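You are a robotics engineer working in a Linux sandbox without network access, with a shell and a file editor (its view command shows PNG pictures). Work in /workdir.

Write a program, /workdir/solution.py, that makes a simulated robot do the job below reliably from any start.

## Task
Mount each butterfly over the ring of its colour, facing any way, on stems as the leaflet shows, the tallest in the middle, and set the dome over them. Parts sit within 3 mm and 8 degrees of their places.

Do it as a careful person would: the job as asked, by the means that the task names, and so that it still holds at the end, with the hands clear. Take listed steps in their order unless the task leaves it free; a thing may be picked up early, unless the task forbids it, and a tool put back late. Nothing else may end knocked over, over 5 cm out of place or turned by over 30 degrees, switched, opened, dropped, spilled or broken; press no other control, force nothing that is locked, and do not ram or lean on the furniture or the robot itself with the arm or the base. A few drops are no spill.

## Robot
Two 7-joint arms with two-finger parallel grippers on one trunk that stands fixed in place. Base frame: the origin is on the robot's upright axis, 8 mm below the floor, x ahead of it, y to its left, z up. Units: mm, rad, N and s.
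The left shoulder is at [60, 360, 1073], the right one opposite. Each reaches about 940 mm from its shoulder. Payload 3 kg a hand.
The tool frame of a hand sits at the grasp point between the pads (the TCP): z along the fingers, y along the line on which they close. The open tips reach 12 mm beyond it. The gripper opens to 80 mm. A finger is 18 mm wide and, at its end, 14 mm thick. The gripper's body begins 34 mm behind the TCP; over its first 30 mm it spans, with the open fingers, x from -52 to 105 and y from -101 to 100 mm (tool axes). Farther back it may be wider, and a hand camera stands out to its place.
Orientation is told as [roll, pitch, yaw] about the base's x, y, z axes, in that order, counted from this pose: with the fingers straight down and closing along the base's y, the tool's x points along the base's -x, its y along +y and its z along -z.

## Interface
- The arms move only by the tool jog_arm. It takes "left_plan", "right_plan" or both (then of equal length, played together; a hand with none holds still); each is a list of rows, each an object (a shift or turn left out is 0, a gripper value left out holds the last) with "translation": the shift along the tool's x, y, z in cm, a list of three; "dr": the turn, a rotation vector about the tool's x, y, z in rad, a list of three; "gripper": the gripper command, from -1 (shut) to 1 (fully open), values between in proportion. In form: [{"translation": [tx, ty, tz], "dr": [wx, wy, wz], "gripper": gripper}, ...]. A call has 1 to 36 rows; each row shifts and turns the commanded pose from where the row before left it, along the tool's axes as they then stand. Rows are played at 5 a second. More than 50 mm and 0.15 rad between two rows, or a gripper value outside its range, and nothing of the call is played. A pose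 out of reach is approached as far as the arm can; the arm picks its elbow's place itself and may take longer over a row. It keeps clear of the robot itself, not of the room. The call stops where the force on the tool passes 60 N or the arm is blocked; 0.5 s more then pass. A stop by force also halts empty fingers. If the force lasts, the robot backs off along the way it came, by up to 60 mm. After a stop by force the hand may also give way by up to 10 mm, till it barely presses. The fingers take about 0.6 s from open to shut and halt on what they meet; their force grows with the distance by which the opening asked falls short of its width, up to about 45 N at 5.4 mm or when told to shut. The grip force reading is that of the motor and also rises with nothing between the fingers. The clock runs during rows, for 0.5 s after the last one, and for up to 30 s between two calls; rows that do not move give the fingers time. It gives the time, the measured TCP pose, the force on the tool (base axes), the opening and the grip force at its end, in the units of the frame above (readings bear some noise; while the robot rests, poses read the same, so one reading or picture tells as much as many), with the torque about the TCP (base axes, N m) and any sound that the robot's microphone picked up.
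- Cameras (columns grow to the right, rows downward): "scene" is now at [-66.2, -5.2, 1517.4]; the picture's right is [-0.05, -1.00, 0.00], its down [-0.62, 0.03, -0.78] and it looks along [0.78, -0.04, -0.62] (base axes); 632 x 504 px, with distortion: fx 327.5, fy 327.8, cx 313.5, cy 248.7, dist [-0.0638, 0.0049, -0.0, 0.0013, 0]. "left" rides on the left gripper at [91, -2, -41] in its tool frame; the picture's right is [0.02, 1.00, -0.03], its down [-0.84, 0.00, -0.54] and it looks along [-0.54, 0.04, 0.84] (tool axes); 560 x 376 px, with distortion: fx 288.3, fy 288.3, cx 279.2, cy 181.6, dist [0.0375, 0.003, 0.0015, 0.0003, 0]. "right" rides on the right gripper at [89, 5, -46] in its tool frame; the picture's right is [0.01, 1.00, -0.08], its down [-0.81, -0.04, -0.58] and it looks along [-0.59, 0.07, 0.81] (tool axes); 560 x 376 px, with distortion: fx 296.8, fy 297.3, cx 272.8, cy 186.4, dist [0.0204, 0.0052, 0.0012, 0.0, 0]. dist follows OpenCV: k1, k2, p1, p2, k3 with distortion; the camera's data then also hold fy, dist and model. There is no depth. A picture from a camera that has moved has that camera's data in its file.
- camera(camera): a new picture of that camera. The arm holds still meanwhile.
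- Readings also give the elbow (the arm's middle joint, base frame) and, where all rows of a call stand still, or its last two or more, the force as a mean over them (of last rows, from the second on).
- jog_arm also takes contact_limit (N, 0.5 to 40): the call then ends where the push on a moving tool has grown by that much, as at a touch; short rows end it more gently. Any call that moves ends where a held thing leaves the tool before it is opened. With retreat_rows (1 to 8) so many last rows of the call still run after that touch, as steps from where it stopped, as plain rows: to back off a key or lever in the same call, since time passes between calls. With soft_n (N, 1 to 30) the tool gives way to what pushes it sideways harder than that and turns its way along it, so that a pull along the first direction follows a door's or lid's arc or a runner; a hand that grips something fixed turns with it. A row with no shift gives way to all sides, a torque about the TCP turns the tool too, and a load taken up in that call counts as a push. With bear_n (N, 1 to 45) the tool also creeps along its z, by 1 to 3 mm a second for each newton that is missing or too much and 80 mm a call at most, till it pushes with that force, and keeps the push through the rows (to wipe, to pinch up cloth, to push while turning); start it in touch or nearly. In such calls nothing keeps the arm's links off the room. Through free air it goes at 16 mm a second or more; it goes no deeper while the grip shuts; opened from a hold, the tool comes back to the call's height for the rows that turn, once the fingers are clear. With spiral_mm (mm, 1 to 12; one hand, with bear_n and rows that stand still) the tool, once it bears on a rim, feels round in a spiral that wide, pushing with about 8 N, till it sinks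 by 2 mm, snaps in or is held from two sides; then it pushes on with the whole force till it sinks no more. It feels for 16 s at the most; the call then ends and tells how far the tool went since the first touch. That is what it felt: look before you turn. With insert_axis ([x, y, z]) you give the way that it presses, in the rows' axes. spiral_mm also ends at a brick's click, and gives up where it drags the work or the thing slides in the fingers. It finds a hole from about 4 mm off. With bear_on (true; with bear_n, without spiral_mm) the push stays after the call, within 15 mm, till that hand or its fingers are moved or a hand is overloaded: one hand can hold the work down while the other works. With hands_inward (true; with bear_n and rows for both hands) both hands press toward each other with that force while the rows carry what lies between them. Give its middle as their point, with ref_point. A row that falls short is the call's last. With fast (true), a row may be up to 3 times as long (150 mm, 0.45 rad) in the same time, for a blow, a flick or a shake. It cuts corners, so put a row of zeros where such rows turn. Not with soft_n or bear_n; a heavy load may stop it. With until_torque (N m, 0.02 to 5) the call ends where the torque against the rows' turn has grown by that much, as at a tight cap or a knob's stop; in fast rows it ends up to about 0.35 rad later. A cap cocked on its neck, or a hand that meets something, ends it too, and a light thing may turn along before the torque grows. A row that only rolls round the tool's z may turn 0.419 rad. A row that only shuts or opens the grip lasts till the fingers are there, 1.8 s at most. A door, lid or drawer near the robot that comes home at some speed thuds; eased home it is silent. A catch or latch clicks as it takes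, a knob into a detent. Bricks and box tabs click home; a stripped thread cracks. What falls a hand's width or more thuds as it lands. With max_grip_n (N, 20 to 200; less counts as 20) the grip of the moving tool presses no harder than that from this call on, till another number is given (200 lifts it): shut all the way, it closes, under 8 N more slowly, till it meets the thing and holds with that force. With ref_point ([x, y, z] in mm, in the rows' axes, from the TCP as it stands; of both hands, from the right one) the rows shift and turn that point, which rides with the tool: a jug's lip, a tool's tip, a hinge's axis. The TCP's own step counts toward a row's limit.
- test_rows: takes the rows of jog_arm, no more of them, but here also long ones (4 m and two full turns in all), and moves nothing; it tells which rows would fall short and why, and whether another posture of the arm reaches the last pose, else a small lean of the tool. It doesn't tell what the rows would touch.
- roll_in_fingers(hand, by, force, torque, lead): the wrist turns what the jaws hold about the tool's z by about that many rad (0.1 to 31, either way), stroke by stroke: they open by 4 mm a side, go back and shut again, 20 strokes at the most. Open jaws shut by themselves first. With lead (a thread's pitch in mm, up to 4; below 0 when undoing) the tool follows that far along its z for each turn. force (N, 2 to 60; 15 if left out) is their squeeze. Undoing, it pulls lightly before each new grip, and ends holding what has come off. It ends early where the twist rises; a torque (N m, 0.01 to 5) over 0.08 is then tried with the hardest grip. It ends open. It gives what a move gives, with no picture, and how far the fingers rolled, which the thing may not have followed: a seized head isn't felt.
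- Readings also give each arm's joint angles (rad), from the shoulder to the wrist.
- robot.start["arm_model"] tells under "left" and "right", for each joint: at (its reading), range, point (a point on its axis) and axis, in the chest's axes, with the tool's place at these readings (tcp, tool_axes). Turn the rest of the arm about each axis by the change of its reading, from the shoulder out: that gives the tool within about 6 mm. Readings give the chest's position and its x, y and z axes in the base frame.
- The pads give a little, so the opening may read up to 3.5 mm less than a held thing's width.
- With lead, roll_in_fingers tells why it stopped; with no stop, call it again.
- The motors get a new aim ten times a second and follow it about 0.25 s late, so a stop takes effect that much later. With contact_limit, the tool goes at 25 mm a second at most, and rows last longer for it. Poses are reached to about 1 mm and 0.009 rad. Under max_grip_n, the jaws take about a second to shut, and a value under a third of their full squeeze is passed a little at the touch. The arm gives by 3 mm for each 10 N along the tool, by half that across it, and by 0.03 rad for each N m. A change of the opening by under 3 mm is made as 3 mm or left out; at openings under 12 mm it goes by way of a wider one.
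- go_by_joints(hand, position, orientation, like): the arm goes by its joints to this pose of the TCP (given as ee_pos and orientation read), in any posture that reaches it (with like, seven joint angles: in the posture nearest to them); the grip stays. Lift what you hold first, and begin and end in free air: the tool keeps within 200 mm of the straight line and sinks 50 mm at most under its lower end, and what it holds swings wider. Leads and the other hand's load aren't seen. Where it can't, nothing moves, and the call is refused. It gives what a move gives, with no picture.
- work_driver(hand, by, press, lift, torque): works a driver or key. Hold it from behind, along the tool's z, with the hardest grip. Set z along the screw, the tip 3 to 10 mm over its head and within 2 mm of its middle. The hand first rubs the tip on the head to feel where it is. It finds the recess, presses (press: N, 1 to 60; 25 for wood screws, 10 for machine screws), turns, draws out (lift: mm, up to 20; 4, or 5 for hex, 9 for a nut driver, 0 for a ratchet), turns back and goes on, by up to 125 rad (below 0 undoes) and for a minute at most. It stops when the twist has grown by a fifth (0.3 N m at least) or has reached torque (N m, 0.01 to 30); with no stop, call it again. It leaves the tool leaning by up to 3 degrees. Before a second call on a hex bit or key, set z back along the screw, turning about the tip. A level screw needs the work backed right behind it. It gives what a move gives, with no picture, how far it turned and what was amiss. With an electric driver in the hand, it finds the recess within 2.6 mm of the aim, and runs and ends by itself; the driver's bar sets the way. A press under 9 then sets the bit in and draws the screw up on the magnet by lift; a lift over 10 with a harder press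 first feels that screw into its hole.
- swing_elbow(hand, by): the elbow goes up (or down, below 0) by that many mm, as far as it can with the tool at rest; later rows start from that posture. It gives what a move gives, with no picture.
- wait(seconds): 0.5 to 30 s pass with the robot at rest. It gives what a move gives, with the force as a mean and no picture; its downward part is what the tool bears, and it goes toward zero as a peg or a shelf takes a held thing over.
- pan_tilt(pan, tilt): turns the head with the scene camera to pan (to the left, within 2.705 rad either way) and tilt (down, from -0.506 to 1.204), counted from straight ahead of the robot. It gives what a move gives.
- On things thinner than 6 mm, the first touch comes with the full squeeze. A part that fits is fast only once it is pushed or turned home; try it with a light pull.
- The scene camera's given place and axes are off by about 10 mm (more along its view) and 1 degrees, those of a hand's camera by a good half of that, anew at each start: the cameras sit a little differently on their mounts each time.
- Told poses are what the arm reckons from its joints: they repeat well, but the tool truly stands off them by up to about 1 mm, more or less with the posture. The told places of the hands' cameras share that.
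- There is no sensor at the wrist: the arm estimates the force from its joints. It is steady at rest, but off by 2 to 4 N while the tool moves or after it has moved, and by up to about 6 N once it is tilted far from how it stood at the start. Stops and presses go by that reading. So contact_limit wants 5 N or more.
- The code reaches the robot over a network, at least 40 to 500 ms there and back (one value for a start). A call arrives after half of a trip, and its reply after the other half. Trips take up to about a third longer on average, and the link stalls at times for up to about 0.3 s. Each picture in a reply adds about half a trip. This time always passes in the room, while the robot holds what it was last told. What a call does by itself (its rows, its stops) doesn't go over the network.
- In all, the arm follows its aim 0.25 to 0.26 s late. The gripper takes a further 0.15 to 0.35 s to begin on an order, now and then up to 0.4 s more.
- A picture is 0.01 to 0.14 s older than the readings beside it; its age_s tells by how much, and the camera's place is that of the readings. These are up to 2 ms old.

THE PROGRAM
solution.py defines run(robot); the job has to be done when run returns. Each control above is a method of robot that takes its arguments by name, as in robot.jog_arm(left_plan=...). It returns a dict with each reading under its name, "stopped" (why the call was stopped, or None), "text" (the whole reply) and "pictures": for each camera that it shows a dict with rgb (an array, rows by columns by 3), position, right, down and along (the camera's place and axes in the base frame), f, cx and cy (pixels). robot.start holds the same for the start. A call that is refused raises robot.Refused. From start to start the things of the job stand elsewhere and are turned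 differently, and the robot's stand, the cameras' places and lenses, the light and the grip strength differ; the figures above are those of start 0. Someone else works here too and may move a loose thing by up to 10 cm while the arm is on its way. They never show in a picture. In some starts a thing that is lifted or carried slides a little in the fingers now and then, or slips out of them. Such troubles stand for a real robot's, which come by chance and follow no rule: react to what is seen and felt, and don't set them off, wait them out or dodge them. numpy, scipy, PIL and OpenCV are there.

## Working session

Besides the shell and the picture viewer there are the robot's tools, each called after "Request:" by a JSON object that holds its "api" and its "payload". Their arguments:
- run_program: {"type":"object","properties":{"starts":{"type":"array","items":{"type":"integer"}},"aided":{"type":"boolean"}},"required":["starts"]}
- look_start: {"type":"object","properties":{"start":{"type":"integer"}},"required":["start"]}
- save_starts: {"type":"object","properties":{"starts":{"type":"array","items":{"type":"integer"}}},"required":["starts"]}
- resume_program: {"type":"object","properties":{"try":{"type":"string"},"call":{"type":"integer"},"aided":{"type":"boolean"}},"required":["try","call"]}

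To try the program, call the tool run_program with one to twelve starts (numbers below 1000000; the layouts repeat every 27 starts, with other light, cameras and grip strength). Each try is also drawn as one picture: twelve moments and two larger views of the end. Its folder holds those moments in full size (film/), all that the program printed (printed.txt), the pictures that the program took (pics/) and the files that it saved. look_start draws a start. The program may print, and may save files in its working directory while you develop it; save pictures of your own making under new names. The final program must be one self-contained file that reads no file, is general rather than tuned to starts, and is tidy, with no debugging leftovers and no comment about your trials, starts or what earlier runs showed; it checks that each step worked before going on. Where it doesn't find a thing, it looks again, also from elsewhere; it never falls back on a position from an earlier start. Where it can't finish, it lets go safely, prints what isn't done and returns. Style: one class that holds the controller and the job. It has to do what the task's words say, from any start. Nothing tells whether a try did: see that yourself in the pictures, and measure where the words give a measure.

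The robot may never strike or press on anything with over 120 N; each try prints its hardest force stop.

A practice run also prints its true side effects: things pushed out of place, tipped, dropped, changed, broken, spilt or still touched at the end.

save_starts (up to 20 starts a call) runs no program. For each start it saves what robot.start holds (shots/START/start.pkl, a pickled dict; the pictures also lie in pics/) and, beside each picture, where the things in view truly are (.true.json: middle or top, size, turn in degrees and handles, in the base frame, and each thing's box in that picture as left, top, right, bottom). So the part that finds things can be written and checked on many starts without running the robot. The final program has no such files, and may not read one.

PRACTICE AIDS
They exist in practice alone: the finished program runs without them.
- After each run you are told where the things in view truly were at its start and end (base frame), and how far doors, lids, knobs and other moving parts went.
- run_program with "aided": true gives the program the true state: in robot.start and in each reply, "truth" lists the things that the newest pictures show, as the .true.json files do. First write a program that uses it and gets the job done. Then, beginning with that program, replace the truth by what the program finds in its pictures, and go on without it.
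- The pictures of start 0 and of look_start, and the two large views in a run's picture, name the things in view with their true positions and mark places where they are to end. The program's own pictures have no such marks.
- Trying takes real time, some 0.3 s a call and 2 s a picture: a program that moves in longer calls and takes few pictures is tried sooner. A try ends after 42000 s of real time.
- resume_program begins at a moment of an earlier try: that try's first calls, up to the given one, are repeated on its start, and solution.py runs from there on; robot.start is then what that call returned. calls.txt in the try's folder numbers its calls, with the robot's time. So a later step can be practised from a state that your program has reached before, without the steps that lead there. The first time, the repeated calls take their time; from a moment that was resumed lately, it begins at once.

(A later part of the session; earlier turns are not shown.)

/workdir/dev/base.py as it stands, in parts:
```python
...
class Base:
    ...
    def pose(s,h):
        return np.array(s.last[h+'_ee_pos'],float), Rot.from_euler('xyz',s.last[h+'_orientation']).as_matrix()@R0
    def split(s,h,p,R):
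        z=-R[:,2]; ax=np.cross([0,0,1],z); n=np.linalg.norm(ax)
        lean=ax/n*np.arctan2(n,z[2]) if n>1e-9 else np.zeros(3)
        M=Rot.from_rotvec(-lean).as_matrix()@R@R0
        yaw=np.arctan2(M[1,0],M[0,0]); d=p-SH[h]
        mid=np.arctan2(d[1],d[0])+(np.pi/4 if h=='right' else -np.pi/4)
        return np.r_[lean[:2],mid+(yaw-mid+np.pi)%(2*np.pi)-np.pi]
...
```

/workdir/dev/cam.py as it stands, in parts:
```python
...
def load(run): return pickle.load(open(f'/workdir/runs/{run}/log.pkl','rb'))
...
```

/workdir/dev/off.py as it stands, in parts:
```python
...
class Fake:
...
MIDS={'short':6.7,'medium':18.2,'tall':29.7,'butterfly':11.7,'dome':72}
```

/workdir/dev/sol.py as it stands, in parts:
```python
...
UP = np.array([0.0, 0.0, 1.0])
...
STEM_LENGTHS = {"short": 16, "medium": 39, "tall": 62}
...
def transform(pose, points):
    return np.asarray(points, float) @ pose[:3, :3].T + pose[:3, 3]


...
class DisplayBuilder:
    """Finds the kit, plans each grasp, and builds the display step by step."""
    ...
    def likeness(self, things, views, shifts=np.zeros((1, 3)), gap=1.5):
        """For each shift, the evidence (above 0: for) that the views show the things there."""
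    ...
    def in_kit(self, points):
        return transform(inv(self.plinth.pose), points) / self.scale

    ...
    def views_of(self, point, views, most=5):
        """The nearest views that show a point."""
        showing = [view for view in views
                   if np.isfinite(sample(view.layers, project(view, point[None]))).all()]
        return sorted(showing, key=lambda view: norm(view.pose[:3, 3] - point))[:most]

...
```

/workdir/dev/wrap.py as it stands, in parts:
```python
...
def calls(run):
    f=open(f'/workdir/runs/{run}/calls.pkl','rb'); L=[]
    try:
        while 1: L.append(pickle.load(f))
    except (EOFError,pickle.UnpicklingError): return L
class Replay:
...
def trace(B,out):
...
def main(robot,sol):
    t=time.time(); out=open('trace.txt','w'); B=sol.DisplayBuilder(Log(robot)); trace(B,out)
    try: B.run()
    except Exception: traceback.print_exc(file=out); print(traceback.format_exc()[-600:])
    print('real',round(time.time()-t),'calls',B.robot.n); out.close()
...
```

View /workdir/runs/032_start209/film.png

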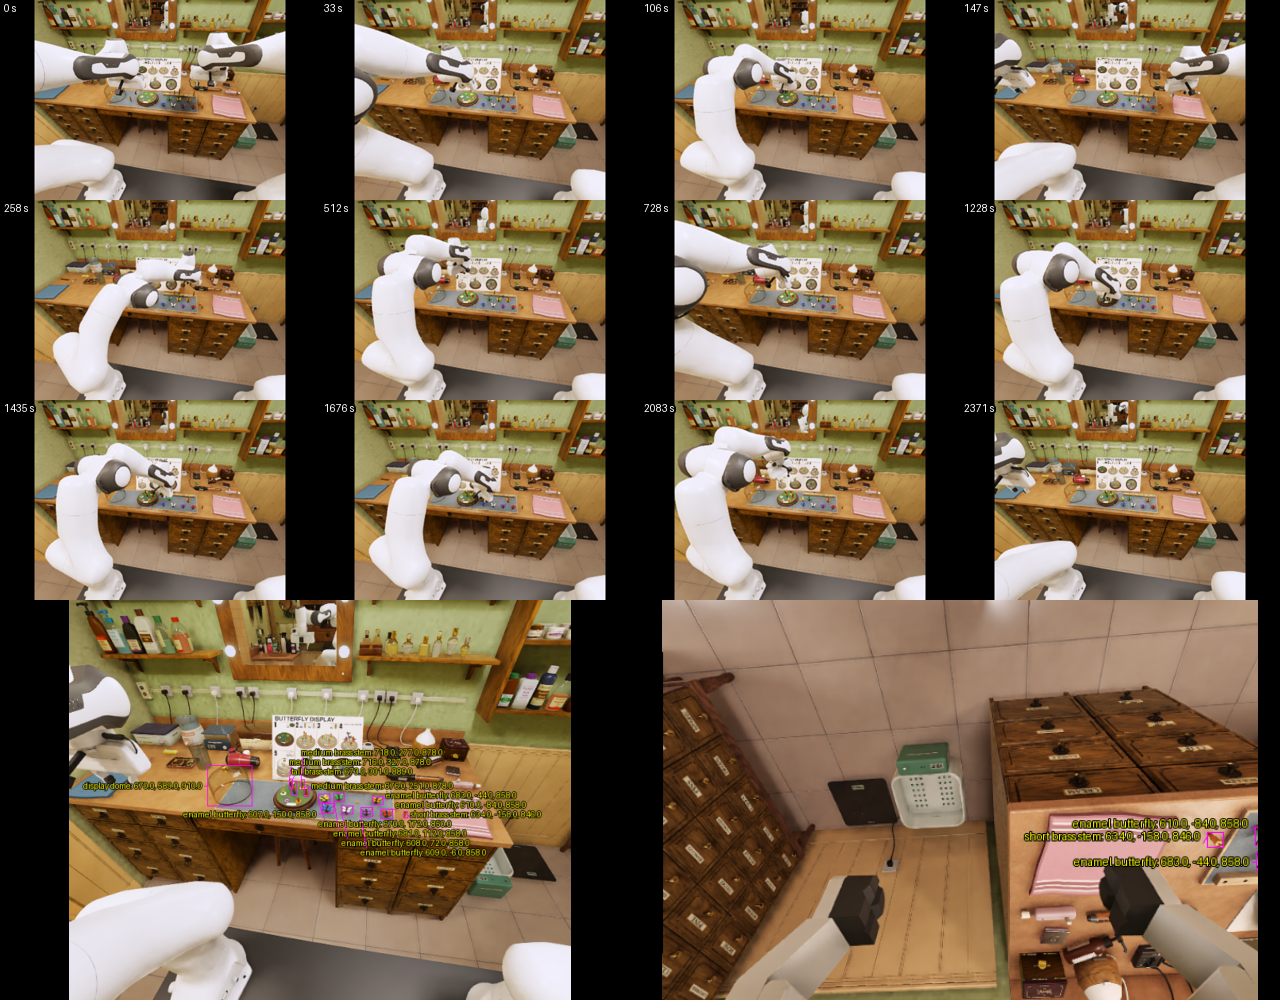

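View /workdir/runs/032_start211/film.png

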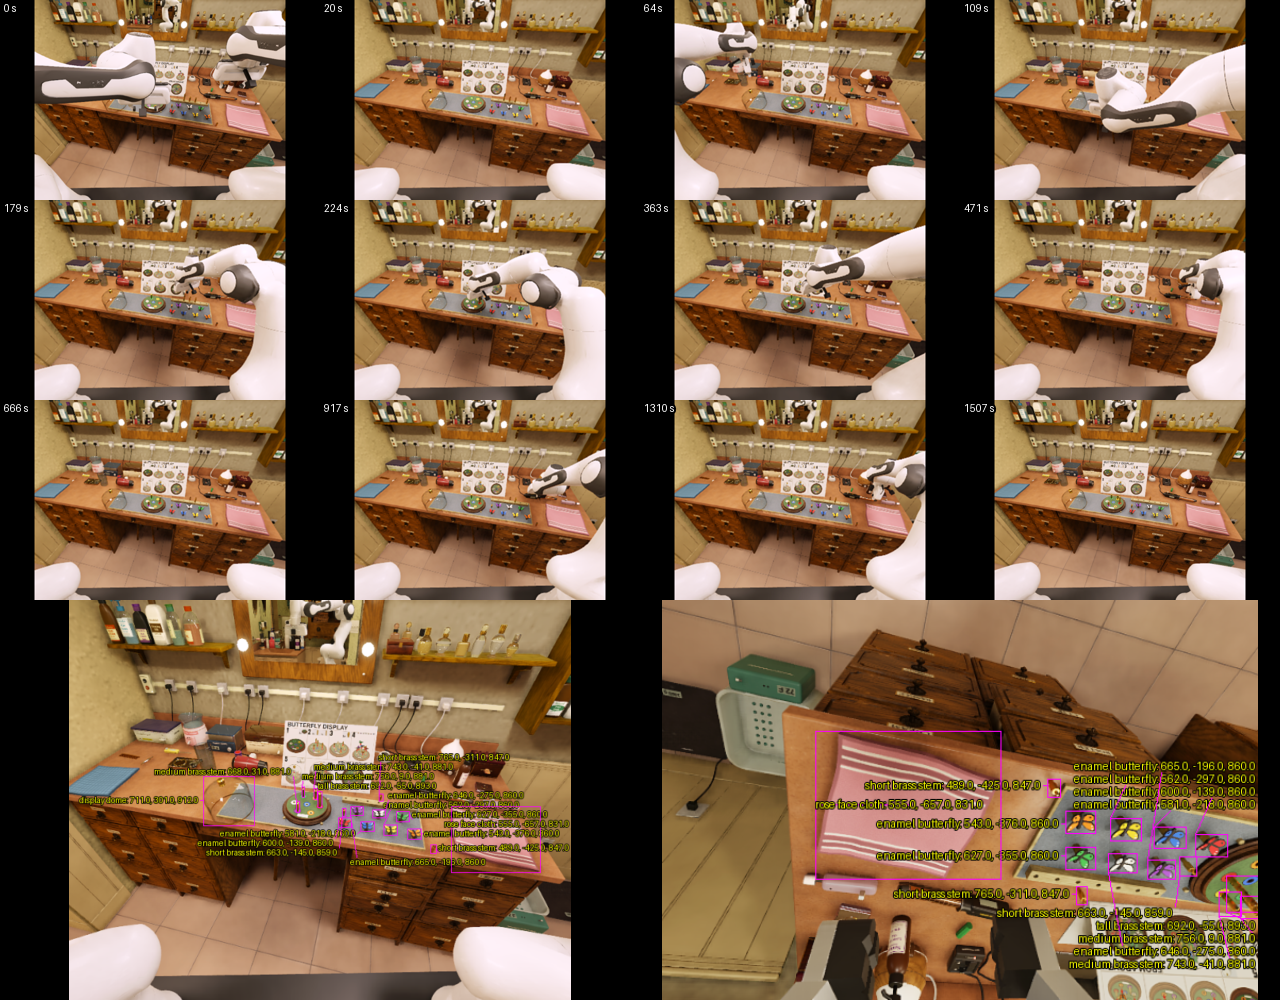

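```bash
cd /workdir; cat src/d_find.py; cat > solution.py <<'E'
import sys; sys.path.insert(0,'/workdir/dev')
import sol032 as sol, wrap
sol.MOST_MOVES=1
def run(robot): wrap.main(robot,sol)
E
cp solution.py dev/surveystub.py; cp dev/sol032.py dev/sol033.py
```

```text
    # ---- Finding the kit ----------------------------------------------------------------------

    def on_kit(self, points):
        """Where points given in the plinth's nominal frame are."""
        return transform(self.plinth.pose, self.scale * np.asarray(points, float))

    def in_kit(self, points):
        return transform(inv(self.plinth.pose), points) / self.scale

    def inset(self, top, points):
        """How far the points are within the borders of a level top."""
        x, y, _ = np.moveaxis(self.in_kit(points), -1, 0)
        return np.minimum(np.minimum(x - top[0], top[1] - x), np.minimum(y - top[2], top[3] - y))

    def over(self, top, points, margin=0):
        return self.inset(top, points) > -margin

    def ground(self, points, margin=0):
        """The height of the desk, tray, rack or plinth under the points."""
        height = DESK[4]
        for top in (TRAY, RACK):
            height = np.where(self.over(top, points, margin), top[4], height)
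        radius = norm(self.in_kit(points)[..., :2], axis=-1) - margin
        height = np.select([radius < DOME_RADIUS - 3, radius < PLINTH_RADIUS], [0, -DOME_STEP],
                           height)
        return self.plinth.pose[2, 3] + self.scale * height

    def views_of(self, point, views, most=5):
        """The nearest views that show a point."""
        showing = [view for view in views
                   if np.isfinite(sample(view.layers, project(view, point[None]))).all()]
        return sorted(showing, key=lambda view: norm(view.pose[:3, 3] - point))[:most]

    def uncovered(self, view):
        """A view's layers with the known stems and butterflies blanked."""
        layers = view.layers.copy()
        for balls in (self.balls(part) for part in self.parts if part.kind != "dome"):
            depths = np.maximum(transform(inv(view.pose), balls[:, :3])[:, 2], 50)
            for pixel, radius in zip(project(view, balls[:, :3]).astype(int).tolist(),
                                     (balls[:, 3] + 1) * view.focal[0] / depths):
                cv2.circle(layers, pixel, round(radius), (np.nan,) * 3, -1)
        return layers

    def spots(self, kind, fallen, views):
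        """The places where the views best agree on something like a part of this kind."""
        heights, count, _ = SEARCHES[kind, fallen]
        count *= 3 if self.steps else 1
        pictures = [(view, self.uncovered(view)) for view in views]
        floor = self.on_kit(lattice(np.arange(-150, 260, 2), np.arange(-600, 460, 2), [0])[:, :, 0])
        floor[..., 2] = self.ground(floor) - TENON * (self.over(RACK, floor) & (not fallen))
        size, found = round(GRIPS[kind][0]), []
        axes = compass(16)[:8] if fallen and kind in TURNED else [UP]
        for grid, axis in product((floor + self.scale * z * UP for z in heights), axes):
            if kind == "butterfly":
                cue = pooled(views, [wing_cue(*seen, grid, fallen) for seen in pictures], grid)
                cue = cv2.GaussianBlur(cue, (0, 0), 3.5) - 0.8 * cv2.GaussianBlur(cue, (0, 0), 9)
            else:
                cues = [bar_cue(*seen, grid, axis, size / 2) for seen in pictures]
                cue = cv2.GaussianBlur(pooled(views, cues, grid), (0, 0), 0.8)
            peaks = (cue == maximum_filter(cue, size // 2)) & (cue > 0.01)
            found += zip(cue[peaks], grid[peaks])
        spots = []
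        for _, spot in sorted(found, key=lambda peak: -peak[0]):
            if len(spots) < count and all(norm((spot - other)[:2]) > size / 2 for other in spots):
                spots.append(spot)
        return spots

    def grounded(self, kind, attitude):
        """The pose at an attitude in which a part rests on the ground at the origin."""
        pose = frame(-attitude[:3, 3]) @ attitude
        balls = self.balls(SimpleNamespace(kind=kind, pose=pose))
        foot = (-self.scale * TENON * (kind in STEM_LENGTHS) if pose[2, 2] > 0.99
                else min(balls[:, 2] - balls[:, 3]) + 2 * (kind == "butterfly"))
        return frame(-np.append(balls[:, :2].mean(0), foot)) @ pose

    def guesses(self, kind, fallen, spot):
        """For each way in which a loose part may rest at a spot, the poses that it may have."""
        if kind == "dome":
            return [[frame(spot - KNOB * self.scale * UP)]]
        grounds = [frame((*spot[:2], z)) for z in set(self.ground(spot + 6 * compass(4)))]
        if fallen:
            falls = FALLS[kind] if self.steps else FALLS[kind][:1]
            return [turned(ground) @ self.grounded(kind, frame(turn=fall))
                    for ground, fall in product(grounds, falls)]
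        if kind == "butterfly":
            return [turned(raised(*pair)) for pair in product(grounds, (0, PEG_HEIGHT))]
        ways = [[raised(ground, self.scale * TENON)] for ground in grounds]
        for ground in grounds:
            if abs(self.in_kit(ground[:3, 3])[2] - RACK[4]) < 0.3:
                cocked = turned(ground) @ frame((-1, 0, TENON / 2), (0, 0.3, 0))
                ways += [[ground], cocked] if self.steps else [[ground]]
        return ways

    def is_taken(self, part):
        """Whether a known part of its sort, or other brass for a stem, is where a part would be."""
        rivals = [self.middle(other) for other in self.parts
                  if GRIPS[other.kind][0] == GRIPS[part.kind][0]]
        if part.kind in STEM_LENGTHS:
            rivals.extend(self.on_kit(self.pegs))
            for dome in (other for other in self.parts if other.kind == "dome"):
                rivals.extend(transform(dome.pose, self.scale * (DOME_RADIUS - 3) * compass(90)))
        return any(norm((rival - self.middle(part))[:2]) < 10 for rival in rivals)

    def credit(self, part, views):
        """The evidence for a part; less at a loose attitude, and where one was given up before."""
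        doubts = sum(kind == part.kind and norm(place - self.middle(part)) < 8
                     for kind, place in self.forgotten)
        leaning = 0.01 < abs(part.pose[2, 2]) < 0.99
        score = self.likeness([part], views)[0]
        if part.kind in STEM_LENGTHS and part.pose[2, 2] < 0.99:
            # A strip of wood passes for a lying stem, but it goes on beyond the stem's ends.
            beyond = np.outer((1, -1), (STEM_LENGTHS[part.kind] + 15) * part.pose[:3, 2])
            score -= np.maximum(self.likeness([part], views, beyond), 0).mean()
        return score * 0.9 ** leaning * 0.75 ** doubts

    def detect(self, kinds, views, least=28, attitudes=(False, True)):
        """Add to the known parts those missing ones of these kinds that the views show."""
        places = [(kind, fallen, spot, poses)
                  for fallen in attitudes if (kinds[0], fallen) in SEARCHES
                  for spot, kind in product(self.spots(kinds[0], fallen, views), kinds)
                  for poses in self.guesses(kind, fallen, spot)]
        places += [(job.kind, False, self.on_kit(job.place), turned(self.goal(job)))
                   for job in self.open_jobs() if job.kind in kinds]
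        hopefuls = []
        for kind, fallen, spot, poses in places:
            part, near = SimpleNamespace(kind=kind, colour=None), self.views_of(spot, views)
            shifts = lattice(*(around(reach, 1.5) for reach in SEARCHES[kind, fallen][2]))
            score = self.choose(part, near[:3], poses, shifts)
            if len(near) > 1 and (score > (-5 if kind in STEM_LENGTHS else -30) or kind == "dome"):
                self.settle(part, near)
                hopefuls.append((part, near))
        while hopefuls:
            scores = [self.credit(part, near) for part, near in hopefuls]
            part, near = hopefuls[np.argmax(scores)]
            # The plinth's yellow and orange rings pass for brass, so more is asked there.
            on_plinth = norm(self.in_kit(self.middle(part))[:2]) < PLINTH_RADIUS
            if (max(scores) > max(45 * on_plinth, least) and not self.is_taken(part)
                    and part.kind in self.missing() and self.settle(part, near) > 0.4):
                self.parts.append(part)
            hopefuls = [hopeful for hopeful, score in zip(hopefuls, scores)
                        if score > least / 2 and hopeful[0] is not part]

    def settle(self, part, views):
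        """Fit a resting part to the views, and give the share of its edges that agree."""
        if part.kind == "dome":
            knob, rim = (SimpleNamespace(kind=kind, pose=part.pose) for kind in ("knob", "rim"))
            self.slide(knob, views, lattice(around(8, 2), around(8, 2), around(14, 2)))
            rim.pose = knob.pose
            self.slide(rim, views, lattice(around(21, 1.5), around(21, 1.5), around(6, 3)))
            top = transform(knob.pose, KNOB * self.scale * UP)
            lean = np.cross(UP, unit(top - rim.pose[:3, 3]))
            tries = [frame(top, lean + more) @ frame(-KNOB * self.scale * UP) for more in
                     lattice(around(0.06, 0.02), around(0.06, 0.02), [0]).reshape(-1, 3)]
            self.choose(part, views, tries)
            return self.fit(part, views, (5, 5, 5, 0.1, 0.1, 0))
        fallen, winged = part.pose[2, 2] < 0.99, part.kind == "butterfly"
        leaning = fallen and (winged or abs(part.pose[2, 2]) > 0.01)
        freedom = (4, 4, 4 * (winged or leaning), 0.15 * leaning, 0.15 * leaning,
                   0.2 * (fallen or winged))
        if fallen:
            self.fit(part, views, freedom, frame(self.middle(part)))
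        if fallen and not winged:
            end_for_end = frame(self.scale * STEM_LENGTHS[part.kind] * UP, (np.pi, 0, 0))
            self.choose(part, views, [part.pose, part.pose @ end_for_end],
                        lattice(around(6, 1), [0], [0]), gap=1.0)
        return self.fit(part, views, freedom, frame(self.middle(part)))

    def allow_lean(self, part, views):
        """Let a part lean any way, if that suits the views far better."""
        pose, score = part.pose, self.likeness([part], views)[0]
        for _ in range(2):
            self.fit(part, views, (4, 4, 4, 0.15, 0.15, 0.2), frame(self.middle(part)))
        if self.likeness([part], views)[0] < score + 15:
            part.pose = pose

    def find_leaflet(self, views):
        """Find the leaflet by the pale line of its foot, to keep the hands off it."""
        xs, ys = np.arange(90, 260, 2), np.arange(-420, 360, 4)
        floor = self.on_kit(lattice(xs, ys, [DESK[4]])[:, :, 0])
        seen = np.ma.masked_invalid([sample(view.rgb + 0 * view.layers, project(view, floor))
                                     for view in views])
        paleness = np.log(np.ma.median(seen, axis=0).filled(0).min(-1) + 20)
        rise = np.clip(paleness[4:] - paleness[:-4], 0, 0.4) - 0.2
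        best = (5, None)
        for row, slope in product(range(8, len(rise)), around(0.25, 0.01)):
            rows = np.clip(np.rint(row + slope * ys / 2).astype(int), 0, len(rise) - 1)
            sums = np.cumsum(rise[rows, np.arange(len(ys))])
            last = (sums - np.minimum.accumulate(sums)).argmax()
            first = sums[:last + 1].argmin()
            if sums[last] - sums[first] > best[0]:
                best = (sums[last] - sums[first], floor[rows[[first, last]] + 2, [first, last]])
        if best[1] is not None:
            self.leaflet = leaflet_balls(*best[1])
```

Request:
{"api": "run_program", "payload": {"starts": [209,211,204], "aided": true}}

```text
start 209: the program ran to its end; ended at 81 s after 29 calls; force stops 0; side effects: none; picture: runs/033_start209/film.png
truly, at the start (base frame, mm): tall brass stem middle [755.0, 36.0, 882.0], turned 128.0 degrees; enamel butterfly middle [606.0, 150.0, 858.0], turned -97.0 degrees; medium brass stem middle [757.0, -90.0, 870.0], turned -89.0 degrees; enamel butterfly middle [610.0, -84.0, 858.0], turned -85.0 degrees; short brass stem middle [733.0, 0.0, 857.0], turned 19.0 degrees; enamel butterfly middle [681.0, 34.0, 858.0], turned -79.0 degrees; medium brass stem middle [621.0, 429.0, 868.0], turned 88.0 degrees; enamel butterfly middle [680.0, 112.0, 858.0], turned -76.0 degrees; short brass stem middle [666.0, -142.0, 846.0], turned 10.0 degrees; enamel butterfly middle [607.0, 72.0, 858.0], turned -95.0 degrees; medium brass stem middle [754.0, 78.0, 870.0], turned -130.0 degrees; enamel butterfly middle [609.0, -6.0, 858.0], turned -83.0 degrees; short brass stem middle [633.0, -158.0, 846.0], turned -17.0 degrees; enamel butterfly middle [683.0, -44.0, 858.0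], turned -103.0 degrees; display dome middle [670.0, 589.0, 910.0], turned -74.0 degrees; butterfly plinth middle [673.0, 299.0, 850.0], turned -89.0 degrees
truly, at the end (base frame, mm): tall brass stem middle [755.0, 36.0, 882.0], turned 128.0 degrees; enamel butterfly middle [606.0, 150.0, 858.0], turned -97.0 degrees; medium brass stem middle [757.0, -90.0, 870.0], turned -89.0 degrees; enamel butterfly middle [610.0, -84.0, 858.0], turned -85.0 degrees; short brass stem middle [733.0, 0.0, 857.0], turned 19.0 degrees; enamel butterfly middle [681.0, 34.0, 858.0], turned -79.0 degrees; medium brass stem middle [621.0, 429.0, 868.0], turned 88.0 degrees; enamel butterfly middle [680.0, 112.0, 858.0], turned -76.0 degrees; short brass stem middle [666.0, -142.0, 846.0], turned 10.0 degrees; enamel butterfly middle [607.0, 72.0, 858.0], turned -95.0 degrees; medium brass stem middle [754.0, 78.0, 870.0], turned -130.0 degrees; enamel butterfly middle [609.0, -6.0, 858.0], turned -83.0 degrees; short brass stem middle [633.0, -158.0, 846.0], turned -17.0 degrees; enamel butterfly middle [683.0, -44.0, 858.0], turned -103.0 degrees; display dome middle [670.0, 589.0, 910.0], turned -74.0 degrees
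truly, parts that move: curling wand switch turns from 0 (shut) to 50 (open) degrees: -0 at the start, -0 to -0 on the way, -0 at the end
Not done: medium stem of the green ring, medium stem of the red ring, medium stem of the purple ring, tall stem of the blue ring, short stem of the yellow ring, short stem of the white ring, short stem of the orange ring, yellow butterfly, white butterfly, orange butterfly, green butterfly, red butterfly, purple butterfly, blue butterfly, dome
real 96 calls 29

start 211: the program ran to its end; ended at 97 s after 31 calls; force stops 0; side effects: none; picture: runs/033_start211/film.png
truly, at the start (base frame, mm): tall brass stem middle [731.0, -250.0, 885.0], turned 124.0 degrees; enamel butterfly middle [581.0, -218.0, 860.0], turned -101.0 degrees; medium brass stem middle [690.0, -420.0, 873.0], turned -104.0 degrees; enamel butterfly middle [600.0, -139.0, 860.0], turned -112.0 degrees; short brass stem middle [663.0, -145.0, 859.0], turned 10.0 degrees; enamel butterfly middle [562.0, -297.0, 860.0], turned -97.0 degrees; medium brass stem middle [721.0, -292.0, 873.0], turned -74.0 degrees; enamel butterfly middle [627.0, -355.0, 860.0], turned -118.0 degrees; short brass stem middle [489.0, -425.0, 847.0], turned -60.0 degrees; enamel butterfly middle [646.0, -275.0, 860.0], turned -93.0 degrees; medium brass stem middle [710.0, -335.0, 873.0], turned -43.0 degrees; enamel butterfly middle [665.0, -196.0, 860.0], turned -92.0 degrees; short brass stem middle [765.0, -311.0, 847.0], turned 153.0 degrees; enamel butterfly middle [543.0, -376.0, 860.0], turned -88.0 degrees; display dome middle [711.0, 300.0, 912.0], turned 141.0 degrees
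truly, at the end (base frame, mm): tall brass stem middle [731.0, -250.0, 885.0], turned 124.0 degrees; enamel butterfly middle [581.0, -218.0, 860.0], turned -101.0 degrees; medium brass stem middle [690.0, -420.0, 873.0], turned -104.0 degrees; enamel butterfly middle [600.0, -139.0, 860.0], turned -112.0 degrees; short brass stem middle [663.0, -145.0, 859.0], turned 10.0 degrees; enamel butterfly middle [562.0, -297.0, 860.0], turned -97.0 degrees; medium brass stem middle [721.0, -292.0, 873.0], turned -74.0 degrees; enamel butterfly middle [627.0, -355.0, 860.0], turned -118.0 degrees; short brass stem middle [489.0, -425.0, 847.0], turned -60.0 degrees; enamel butterfly middle [646.0, -275.0, 860.0], turned -93.0 degrees; medium brass stem middle [710.0, -335.0, 873.0], turned -43.0 degrees; enamel butterfly middle [665.0, -196.0, 860.0], turned -92.0 degrees; short brass stem middle [765.0, -311.0, 847.0], turned 153.0 degrees; enamel butterfly middle [543.0, -376.0, 860.0], turned -88.0 degrees; display dome middle [711.0, 300.0, 912.0], turned 141.0 degrees; rose face cloth middle [555.0, -657.0, 831.0], its own corners [[631.0, -814.0, 831.0], [712.0, -589.0, 831.0], [485.0, -506.0, 831.0], [404.0, -731.0, 831.0]], 100% lying open
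truly, parts that move: curling wand switch turns from 0 (shut) to 50 (open) degrees: -0 at the start, -0 to -0 on the way, -0 at the end
Not done: medium stem of the green ring, medium stem of the red ring, medium stem of the purple ring, tall stem of the blue ring, short stem of the yellow ring, short stem of the white ring, short stem of the orange ring, yellow butterfly, white butterfly, orange butterfly, green butterfly, red butterfly, purple butterfly, blue butterfly, dome
real 106 calls 31

start 204: the program ran to its end; ended at 78 s after 29 calls; force stops 0; side effects: none; picture: runs/033_start204/film.png
truly, at the start (base frame, mm): tall brass stem middle [736.0, -86.0, 867.0], turned -167.0 degrees; enamel butterfly middle [690.0, -175.0, 844.0], turned -101.0 degrees; medium brass stem middle [746.0, -219.0, 855.0], turned -16.0 degrees; enamel butterfly middle [612.0, -139.0, 844.0], turned -70.0 degrees; short brass stem middle [761.0, -274.0, 818.0], turned -6.0 degrees; enamel butterfly middle [681.0, -12.0, 844.0], turned -74.0 degrees; medium brass stem middle [760.0, -44.0, 857.0], turned -87.0 degrees; enamel butterfly middle [686.0, -93.0, 844.0], turned -77.0 degrees; short brass stem middle [571.0, -108.0, 843.0], turned 7.0 degrees; enamel butterfly middle [602.0, 25.0, 844.0], turned -96.0 degrees; medium brass stem middle [765.0, -132.0, 857.0], turned -87.0 degrees; enamel butterfly middle [616.0, -220.0, 844.0], turned -84.0 degrees; short brass stem middle [680.0, -254.0, 843.0], turned -178.0 degrees; enamel butterfly middle [607.0, -57.0, 844.0], turned -92.0 degrees; display dome middle [621.0, 462.0, 899.0], turned -65.0 degrees; butterfly plinth middle [665.0, 183.0, 836.0], turned -87.0 degrees
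truly, at the end (base frame, mm): tall brass stem middle [736.0, -86.0, 867.0], turned -167.0 degrees; enamel butterfly middle [690.0, -175.0, 844.0], turned -101.0 degrees; medium brass stem middle [746.0, -219.0, 855.0], turned -16.0 degrees; enamel butterfly middle [612.0, -139.0, 844.0], turned -70.0 degrees; short brass stem middle [761.0, -274.0, 818.0], turned -6.0 degrees; enamel butterfly middle [681.0, -12.0, 844.0], turned -74.0 degrees; medium brass stem middle [760.0, -44.0, 857.0], turned -87.0 degrees; enamel butterfly middle [686.0, -93.0, 844.0], turned -77.0 degrees; short brass stem middle [571.0, -108.0, 843.0], turned 7.0 degrees; enamel butterfly middle [602.0, 25.0, 844.0], turned -96.0 degrees; medium brass stem middle [765.0, -132.0, 857.0], turned -87.0 degrees; enamel butterfly middle [616.0, -220.0, 844.0], turned -84.0 degrees; short brass stem middle [680.0, -254.0, 843.0], turned -178.0 degrees; enamel butterfly middle [607.0, -57.0, 844.0], turned -92.0 degrees; display dome middle [621.0, 462.0, 899.0], turned -65.0 degrees
truly, parts that move: curling wand switch turns from 0 (shut) to 50 (open) degrees: -0 at the start, -0 to -0 on the way, -0 at the end
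Not done: medium stem of the green ring, medium stem of the red ring, medium stem of the purple ring, tall stem of the blue ring, short stem of the yellow ring, short stem of the white ring, short stem of the orange ring, yellow butterfly, white butterfly, orange butterfly, green butterfly, red butterfly, purple butterfly, blue butterfly, dome
real 92 calls 29
```

```bash
cd /workdir; for r in 209 211 204; do cut -c1-330 runs/033_start$r/trace.txt; done; cat src/c_see.py; ls runs/032_start209/pics | head -14; cat runs/032_start209/pics/$(ls runs/032_start209/pics | grep json | sed -n 6p); head -5 runs/032_start209/calls.txt
```

```text
[6 13]   fit plinth 0.97 [286] d [-9.2  0.4 10. ] [0. 0. 1.]
[16 31] detect 1 butterfly 6 () b[-69, -148, -14]:137 b[5, -187, -14]:132 b[-70, -225, -13]:109 b[4, -265, -13]:85 b[-69, -305, -14]:74 b[4, -343, -13]:64
[28 59] detect 1 butterfly 11 () b[-69, -383, -14]:177
[28 59]   fit plinth 0.99 [286, 286, 286] d [-0.  -0.   0.1] [0. 0. 0.]
[28 59] detect 1 dome 11 (28,) d[1, 291, -21]:251
[28 59] detect 3 short 11 (28,) t[78, -265, -8]:231 m[-50, 131, -10]:229 m[78, -391, -8]:187 s[78, -223, 4]:160 s[-13, -442, -21]:138 s[56, -300, -10]:132 m[-46, -458, -21]:32
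[28 59] survey [] [673.2 298.9 861.5] 0.998 missing [] bgwypor
[6 15]   fit plinth 0.89 [286] d [-1.3  0.8 -0.5] [0.  0.  1.1]
[18 42] detect 1 butterfly 6 () b[5, -265, -14]:227 b[-68, -148, -14]:216 b[-68, -305, -14]:214 b[-68, -226, -14]:197 b[5, -344, -15]:183 b[5, -187, -14]:178 b[-68, -383, -14]:140
[30 72] detect 1 butterfly 11 () 
[30 72]   fit plinth 0.87 [286, 286, 286] d [-0.2 -0.1  0.1] [ 0.   0.  -0.1]
[30 72] detect 1 dome 11 (28,) d[-60, 281, -23]:307
[30 72] detect 3 short 11 (28,) m[79, -223, 4]:201 m[79, -390, -8]:183 m[79, -264, -8]:178 s[-8, -139, -10]:158 s[79, -306, -8]:133 s[-107, -441, -21]:124
[30 72] survey [] [706.   -5.2 863.6] 1.04 missing ['tall'] wrybgpo
[6 14]   fit plinth 0.97 [286] d [-3.8 -0.7  5. ] [ 0.   0.  -1.6]
[16 32] detect 1 butterfly 6 () b[-69, -148, -14]:147 b[5, -187, -14]:141 b[-69, -226, -14]:122 b[-70, -303, -12]:90 b[4, -265, -13]:82 b[4, -342, -13]:61
[28 57] detect 1 butterfly 11 () b[-69, -383, -14]:138
[28 57]   fit plinth 0.99 [286, 286, 286] d [-0.  -0.   0.1] [ 0.  0. -0.]
[28 57] detect 1 dome 11 (28,) d[-27, 269, -21]:323
[28 57] detect 3 short 11 (28,) t[54, -262, -10]:209 m[78, -307, -8]:184 m[56, -389, -10]:181 s[-105, -273, -10]:171 m[78, -223, -8]:139 s[-10, -419, -10]:113
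[28 57] survey [] [664.9 183.3 847.6] 1.043 missing ['short'] wyorgbp
    # ---- Seeing -------------------------------------------------------------------------------

    def photograph(self, camera):
        """Take a picture, with its layers of brassiness and lightness; fingers are blanked."""
        picture = self.robot.camera(camera=camera)["pictures"][camera]
        view = SimpleNamespace(
            camera=camera, rgb=np.asarray(picture["rgb"], np.float32), shift=np.zeros(3),
            told=camera_pose(picture),
            focal=np.array([picture["f"], picture.get("fy", picture["f"])]),
            centre=np.array([picture["cx"], picture["cy"]]), dist=picture.get("dist", [0] * 5))
        self.place_camera(view)
        red, green, blue = np.moveaxis(view.rgb, -1, 0)
        layers = [0.43 * np.log(np.sqrt((red + 12) * (green + 12)) / (blue + 12)),
                  np.log(view.rgb.max(-1) + 40), (green - red) / (green + red + 20)]
        view.layers = cv2.GaussianBlur(np.dstack(layers), (0, 0), 0.8)
        if camera in HANDS:
            blank = np.zeros(red.shape, np.uint8)
            half = self.reading[camera + "_width"] / 2
            for side, (thick, back, front) in product((1, -1), ((15, -14, 13), (27, -34, -13))):
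                corners = lattice((-11, 11), (side * (half - 1), side * (half + thick)),
                                  (back, front)).reshape(-1, 3)
                pixels = project(view, transform(self.tool(camera), corners))
                cv2.fillConvexPoly(blank, cv2.convexHull(pixels.astype(np.int32)), 1)
            view.layers[blank > 0] = np.nan
        return view

    def place_camera(self, view):
        view.pose = frame(view.shift) @ view.told @ frame(*self.mounts[view.camera].reshape(2, 3))

    def balls(self, thing):
        """Spheres (x, y, z, radius) that fill a thing where it is."""
        balls = self.scale * BALLS[thing.kind]
        return np.column_stack([transform(thing.pose, balls[:, :3]), balls[:, 3]])

    def middle(self, thing):
        return self.balls(thing)[:, :3].mean(0)

    def outline(self, thing, view):
        """The edges of a thing that a view should show, leaving out those that parts cover."""
        eye = view.pose[:3, 3]
        own_eye = transform(inv(thing.pose), eye) / self.scale
        rows = [PAINTED[thing.kind]] if thing.kind in PAINTED else []
        if thing.kind == "butterfly" and thing.pose[2, 2] < 0.98:
            rows = [fallen_edges(own_eye)]
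        elif thing.kind in TURNED:
            foot = transform(thing.pose, -TENON * UP)
            seated = foot[2] < self.ground(foot) - TENON / 2
            sections = [section for section in TURNED[thing.kind] if section[1] >= 0 or not seated]
            rows.append(turned_edges(sections, own_eye))
        rows = np.vstack(rows)
        points, kinds = transform(thing.pose, self.scale * rows[:, :3]), rows[:, 9].astype(int)
        pixels = project(view, points)
        shown = np.isfinite(sample(view.layers, pixels)[:, 0])
        rays, ranges = unit(points - eye), norm(points - eye, axis=1)
        for other in self.parts:
            if other is not thing and other.kind != "dome":
                balls = self.balls(other)
                depth = rays @ (balls[:, :3] - eye).T
                crossed = ((balls[:, :3] - eye) ** 2).sum(1) - depth ** 2 < (balls[:, 3] + 1) ** 2
                alike = (kinds == BRASS_EDGE)[:, None]
                shown &= ~(crossed & (alike | (depth < ranges[:, None]))).any(1)
        slopes = (project(view, points[:, None] + 0.1 * np.eye(3)) - pixels[:, None]) / 0.1
        along, outward = (np.einsum("ni,nij->nj", rows[:, k:k + 3] @ thing.pose[:3, :3].T, slopes)
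                          for k in (3, 6))
        normals = unit(along[:, ::-1] * (1, -1))
        normals *= np.sign((normals * outward).sum(1))[:, None]
        return SimpleNamespace(points=points[shown], kinds=kinds[shown], pixels=pixels[shown],
                               normals=normals[shown], count=shown.sum(), total=len(rows),
                               slopes=np.einsum("nij,nj->ni", slopes, normals)[shown])

    def likeness(self, things, views, shifts=np.zeros((1, 3)), gap=1.5):
        """For each shift, the evidence (above 0: for) that the views show the things there."""
        score = np.zeros(len(shifts))
        for thing, view in product(things, views):
            line = self.outline(thing, view)
            if line.count:
                pixels = project(view, line.points + shifts[:, None])
                answer = np.clip(edge_answer(view, pixels, line.normals, line.kinds, gap), -0.5, 1)
                score += np.nansum(answer - 0.4, axis=1)
        return score

    def slide(self, thing, views, shifts, gap=2.0):
        """Move a thing by whichever shift suits the views best, and give that likeness."""
        shifts = shifts.reshape(-1, 3)
        scores = self.likeness([thing], views, shifts, gap)
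        thing.pose = frame(shifts[scores.argmax()]) @ thing.pose
        return scores.max()

    def choose(self, thing, views, poses, shifts=np.zeros(3), gap=2.0):
        """Give a thing whichever pose and shift suit the views best; x is the way it leans."""
        tried = []
        for thing.pose in poses:
            lean = frame(turn=np.arctan2(thing.pose[1, 2], thing.pose[0, 2]) * UP)
            tried.append((self.slide(thing, views, transform(lean, shifts), gap), thing.pose))
        score, thing.pose = max(tried, key=lambda pair: pair[0])
        return score

    def edge_offsets(self, thing, view, span):
        """A thing's outline, with how far outward (px) and how plainly each edge is seen."""
        line = self.outline(thing, view)
        line.offsets = line.weights = np.zeros(line.count)
        if line.count:
            steps = around(span + 0.5, 0.5)
            pixels = line.pixels + steps[:, None, None] * line.normals
            answer = np.nan_to_num(edge_answer(view, pixels, line.normals, line.kinds, 1.25))
            before, middle, after = answer[:-2], answer[1:-1], answer[2:]
            peaks = np.where((middle >= before) & (middle > after), np.maximum(middle, 0), 0)
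            best = (np.sqrt(peaks) * np.exp(-0.5 * (steps[1:-1, None] / span) ** 2)).argmax(0)
            at = (best, np.arange(line.count))
            bend = np.maximum(2 * middle[at] - before[at] - after[at], 1e-6)
            line.offsets = steps[best + 1] + np.clip((after[at] - before[at]) / bend, -1, 1) / 4
            line.weights = np.clip(1.5 * peaks[at] - 0.3, 0, 1)
        return line

    def fit(self, thing, views, freedom, pivot=None, spans=(4, 3, 2, 2)):
        """Fit a thing's pose to its edges, and give the share of them that then agree.

        freedom tells how far it may be off along and about the axes of the pivot.
        """
        pivot = thing.pose if pivot is None else pivot
        start, state = inv(pivot) @ thing.pose, np.zeros(7)
        for span in spans:
            lines = [self.edge_offsets(thing, view, span) for view in views]
            rows = np.vstack([np.column_stack([motion_rows(line, pivot), line.kinds != BRASS_LINE])
                              for line in lines])
            step, agreed = robust_step(rows, lines, state, np.append(freedom, 0.5))
            state[:6] += step[:6]
            thing.pose = pivot @ frame(state[:3], state[3:6]) @ start
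        return agreed

    def calibrate(self, marks, views):
        """Fit the marks, the kit's scale and the cameras' seats on the hands to all views."""
        sizes = [6] * (len(HANDS) + len(marks)) + [3] * len(views) + [1, len(HANDS)]
        slots = np.split(np.arange(sum(sizes)), np.cumsum(sizes)[:-1])
        mark_slots, view_slots = slots[2:2 + len(marks)], slots[2 + len(marks):-2]
        freedom = np.concatenate([(6, 6, 8, 0.015, 0.015, 0.015) * len(HANDS),
                                  (20, 20, 20, 0, 0, 0.3) * len(marks), [0.3] * 3 * len(views),
                                  [0.05], [0.5] * len(HANDS)])
        for span in (4, 3, 2):
            lines, blocks = [], []
            for (mark, mark_slot), (view, view_slot) in product(zip(marks, mark_slots),
                                                                zip(views, view_slots)):
                line, hand = self.edge_offsets(mark, view, span), HANDS.index(view.camera)
                block = np.zeros((line.count, len(freedom)))
                block[:, slots[hand]] = -motion_rows(line, view.pose)
                block[:, mark_slot] = motion_rows(line, mark.pose)
                block[:, view_slot] = -line.slopes
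                block[:, slots[-2][0]] = (line.slopes * (line.points - mark.pose[:3, 3])).sum(1)
                block[:, slots[-1][hand]] = 1
                lines.append(line)
                blocks.append(block)
            state = np.concatenate([*(self.mounts[hand] for hand in HANDS), [0] * 6 * len(marks),
                                    *(view.shift for view in views), [0] * (1 + len(HANDS))])
            step, agreed = robust_step(np.vstack(blocks), lines, state, freedom)
            self.scale *= 1 + step[slots[-2][0]]
            for hand, slot in zip(HANDS, slots):
                self.mounts[hand] += step[slot]
            for mark, slot in zip(marks, mark_slots):
                mark.pose = mark.pose @ frame(*step[slot].reshape(2, 3))
            for view, slot in zip(views, view_slots):
                view.shift += step[slot]
                self.place_camera(view)
        return agreed

    def align(self, view, marks):
        """Shift a view's camera till the known marks lie where it shows them."""
        shifts = lattice(around(16, 1.6), around(16, 1.6), around(9, 9)).reshape(-1, 3)
        shifts = shifts @ view.pose[:3, :3].T
        scores = self.likeness(marks, [view], shifts, 2.0)
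        if scores.max() > 10:
            view.shift -= shifts[scores.argmax()]
            self.place_camera(view)
        return scores.max() > 10

000_left.json
000_left.png
000_right.json
000_right.png
000_scene.json
000_scene.png
004_scene.json
004_scene.png
008_left.json
008_left.png
011_left.json
011_left.png
013_left.json
013_left.png
{"position": [641.5, 246.4, 1119.0], "right": [-0.7943, 0.6066, -0.0349], "down": [0.5769, 0.771, 0.2699], "along": [0.1906, 0.1942, -0.9622], "f": 323.3, "cx": 282.4, "cy": 183.8, "fy": 323.5, "dist": [0.0213, 0.0061, 0.0014, 0.0004, 0], "model": "radial", "age_s": 0.038}1 2.2 s jog_arm
2 6.3 s jog_arm
3 6.5 s camera
4 12.2 s go_by_joints
5 14.9 s jog_arm
```

```bash
cd /workdir/dev; ls /tmp/g 2>/dev/null | tr '\n' ' '; ls sol0*.py | tr '\n' ' '; echo; ls ../runs/*/calls.pkl | sed 's/..\/runs\///; s/\/calls.pkl//; s/_start/:/' | tr '\n' ' '; grep -l "states(" *.py | tr '\n' ' '; cat truth.py; df -h /tmp | tail -1
```

```text
measure_held_016_start1.pkl measure_held_016_start14.pkl measure_held_016_start18.pkl measure_held_016_start2.pkl measure_held_016_start25.pkl measure_held_016_start3.pkl measure_held_016_start4.pkl measure_held_016_start5.pkl review_016_start1.pkl review_016_start14.pkl review_016_start18.pkl review_016_start2.pkl review_016_start25.pkl review_016_start3.pkl review_016_start4.pkl review_016_start5.pkl sol013.py sol014.py sol015.py sol016.py sol017.py sol019.py sol020.py sol021.py sol022.py sol023.py sol024.py sol025.py sol026.py sol029.py sol030.py sol031.py sol032.py sol033.py 
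012:20 012:21 012:22 013:21 013:22 014:3 014:7 014:8 015:1 015:15 015:23 015:27 015:5 015:8 016:1 016:14 016:18 016:2 016:23 016:25 016:3 016:4 016:5 017:113 017:114 017:117 017:118 017:119 017:120 017:121 017:124 017:125 017:127 017:128 017:131 019:118 019:125 019:129 019:130 019:132 019:134 019:2742 019:2777 020:141 020:145 020:146 020:148 020:154 020:155 022:163 022:166 022:169 022:172 022:174 022:178 023:163 023:166 023:169 024:166 024:168 024:172 025:166 025:168 025:172 026:164 026:170 026:172 026:174 026:178 026:180 029:164 029:170 029:180 029:181 029:183 029:186 030:187 030:188 030:190 030:191 030:192 030:193 031:194 031:195 031:196 031:197 031:198 031:199 033:204 033:209 033:211 off.py t33.py import json,glob,numpy as np
def things(s):
    T={}
    for f in glob.glob(f'/workdir/shots/{s}/pics/*.true.json'):
        for t in json.load(open(f))['things']:
            if 'size' in t: T[(t['name'],tuple(t['centre']))]=t
    return list(T.values())
if __name__=='__main__':
    np.set_printoptions(suppress=True,precision=2,linewidth=170)
    D={};rel=[]
    for s in range(1,28):
        T=things(s); g=lambda n:[t for t in T if n in t['name']]
        dm=g('dome')[0]; sc=(dm['size'][0]+dm['size'][2])/(169.2+143.9)
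        if g('plinth'): sc=(g('plinth')[0]['size'][0]+dm['size'][0]+dm['size'][2])/(188+169.2+143.9)
        for t in T: D.setdefault(t['name'],[]).append(np.array(t['size'])/sc)
        if not g('plinth'): continue
        P=g('plinth')[0]; top=P['foot_top_z'][1]; foot=P['foot_top_z'][0]
        D.setdefault('flyfoot-mat',[]).append([(g('enamel')[0]['foot_top_z'][0]-foot)/sc])
        a=np.radians(P['yaw']+90); R=np.array([[np.cos(a),-np.sin(a)],[np.sin(a),np.cos(a)]])
        f=lambda t:(np.array(t['centre'][:2])-P['centre'][:2])@R/sc
        print(s,round(sc,3),round(np.degrees(a)),'dome',f(dm).round().astype(int),' '.join(f"{t['name'][0]}({f(t)[0]:.0f},{f(t)[1]:.0f},{t['foot_top_z'][0]-foot:.0f})" for t in g('stem')))
        B=np.array(sorted([f(t).tolist() for t in g('enamel')],key=lambda x:x[1]))
        if len(B)==7: rel.append(B)
    for k,v in D.items(): print(k,np.mean(v,0),np.std(v,0))
    print(np.mean(rel,0).T,np.std(rel,0).T)
    for s in (15,42,69,23,50,77):
        print([t for t in things(s) if t['tilt']==90])
/dev/vda        252G   15G   67G  18% /
```

```bash
mkdir -p /tmp/sv; cd /workdir/dev; cat > svgrab.py <<'E'
"save the state at the survey's review for recorded runs"
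import sys,glob,os,pickle,importlib,types,wrap
runs=sorted(p.split('/')[3] for p in glob.glob('/workdir/runs/*/calls.pkl') if p.split('/')[3][:3]>='015'); seen={}
for r in runs: seen[r.split('start')[1]]=seen.get(r.split('start')[1],[])+[r]
for i,(s,R) in enumerate(sorted(seen.items(),key=lambda x:-int(x[0]) if int(x[0])<1000 else 0)):
    if i%2!=int(sys.argv[1]) or os.path.exists(f'/tmp/sv/{s}.pkl'): continue
    for run in R[::-1]:
        try: m=importlib.import_module('sol'+run[:3])
        except ImportError: continue
        A=m.DisplayBuilder(wrap.Replay(run,45)); wrap.trace(A,open(os.devnull,'w'))
        def review(V,*a,**k):
            st={k:v for k,v in A.__dict__.items() if k in('mounts','scale','parts','plinth','leaflet','pegs','shoulders','lenses')}
            T={(t['name'],tuple(round(c) for c in t['centre'])):t for v in V for t in v.truth}
            for v in V: v.rgb=v.rgb.astype('uint8')
            pickle.dump((st,V,list(T.values())),open(f'/tmp/sv/{s}.pkl','wb')); raise wrap.End('saved')
        A.review=review
        try: A.run()
        except wrap.End as e:
            if e.args[0]=='saved': break
            print(run,e,flush=True)
        except Exception as e: print(run,repr(e))
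E
(python svgrab.py 0 & python svgrab.py 1; wait) 2>&1 | tail; ls /tmp/sv | wc -l
```

```text
64
```

```bash
cd /workdir/dev; cat > sv.py <<'E'
from off import *
def surveys(sel=None):
    F=sorted(glob.glob('/tmp/sv/*.pkl'),key=lambda f:int(f[8:-4]))
    for i,f in enumerate(F):
        s=f[8:-4]
        if sel and s not in sel and 'ab'[i%2] not in sel: continue
        st,V,T=pickle.load(open(f,'rb')); B=DisplayBuilder(Fake([{'read':{}}])); B.__dict__.update(st)
        for v in V: v.rgb=v.rgb.astype(np.float32)
        for t in T: t['kind']=([k for k in MIDS if k in t['name'] and 'plinth' not in t['name']]+[None])[0]; t['centre']=np.array(t['centre'])
        yield s,B,V,T
def centre(B,p): return transform(p.pose,MIDS[p.kind]*B.scale*UP)
if __name__=='__main__':
    for s,B,V,T in surveys(sys.argv[1:]):
        t0=time.time(); B.review(V); S=[t for t in T if t['kind'] in STEM_LENGTHS]; P=[p for p in B.parts if p.kind in STEM_LENGTHS]
        ok=lambda p,t:p.kind==t['kind'] and norm(centre(B,p)-t['centre'])<5
        sc=lambda p:B.likeness([p],B.views_of(p.pose[:3,3],V))[0]
        bad=[f"{p.kind[0]}{B.in_kit(centre(B,p)).round().astype(int).tolist()}:{sc(p):.0f}" for p in P if not any(ok(p,t) for t in S)]
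        miss=[f"{t['kind'][0]}{B.in_kit(t['centre']).round().astype(int).tolist()}t{t['tilt']}" for t in S if not any(ok(p,t) for p in P)]
        print(s,len(S),'ok %d'%min(sc(p) for p in P) if not(bad or miss) else f'\n  BAD {bad} MISSED {miss}\n',end='; ',flush=True)
E
(timeout 575 python sv.py a > /tmp/a.txt & timeout 575 python sv.py b > /tmp/b.txt; wait) 2>&1 | tail -3; cat /tmp/a.txt /tmp/b.txt
```

```text
1 7 ok 114; 3 7 ok 80; 5 7 ok 68; 14 7 ok 116; 18 7 ok 91; 25 7 ok 126; 113 7 
  BAD ['s[109, -222, -15]:34'] MISSED ['s[108, -223, -3]t0']
; 117 7 ok 138; 119 7 ok 90; 121 7 ok 61; 125 7 ok 102; 128 7 ok 126; 130 7 ok 87; 132 7 ok 130; 141 7 ok 126; 146 7 ok 97; 154 7 ok 123; 163 7 ok 131; 166 7 ok 105; 169 7 ok 123; 172 7 ok 133; 178 7 ok 146; 181 7 ok 125; 186 7 ok 104; 188 7 ok 83; 191 7 ok 111; 193 7 ok 104; 195 7 ok 144; 197 7 ok 107; 199 7 ok 133; 209 7 
  BAD ['s[78, -223, 11]:160', 'm[-46, -458, -3]:32'] MISSED ['m[78, -222, 9]t0', 's[-47, -457, -16]t0']
; 2742 7 ok 118; 2 7 ok 108; 4 7 ok 120; 8 7 ok 95; 15 7 ok 103; 23 7 ok 114; 27 7 ok 117; 114 7 ok 129; 118 7 ok 115; 120 7 ok 107; 124 7 ok 152; 127 7 ok 119; 129 7 ok 90; 131 7 ok 119; 134 7 ok 59; 145 7 ok 131; 148 7 ok 106; 155 7 ok 128; 164 7 ok 127; 168 7 ok 133; 170 7 ok 97; 174 7 ok 125; 180 7 ok 114; 183 7 ok 88; 187 7 ok 116; 190 7 ok 121; 192 7 ok 104; 194 7 ok 39; 196 7 ok 103; 198 7 ok 137; 204 7 
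  BAD [] MISSED ['s[67, -443, -28]t90']
; 211 7 
  BAD ['m[79, -223, 22]:201', 's[79, -306, -1]:133'] MISSED ['t[79, -223, 21]t0', 'm[79, -307, 9]t0', 's[125, -272, -16]t0']
; 2777 7 ok 102; 
```

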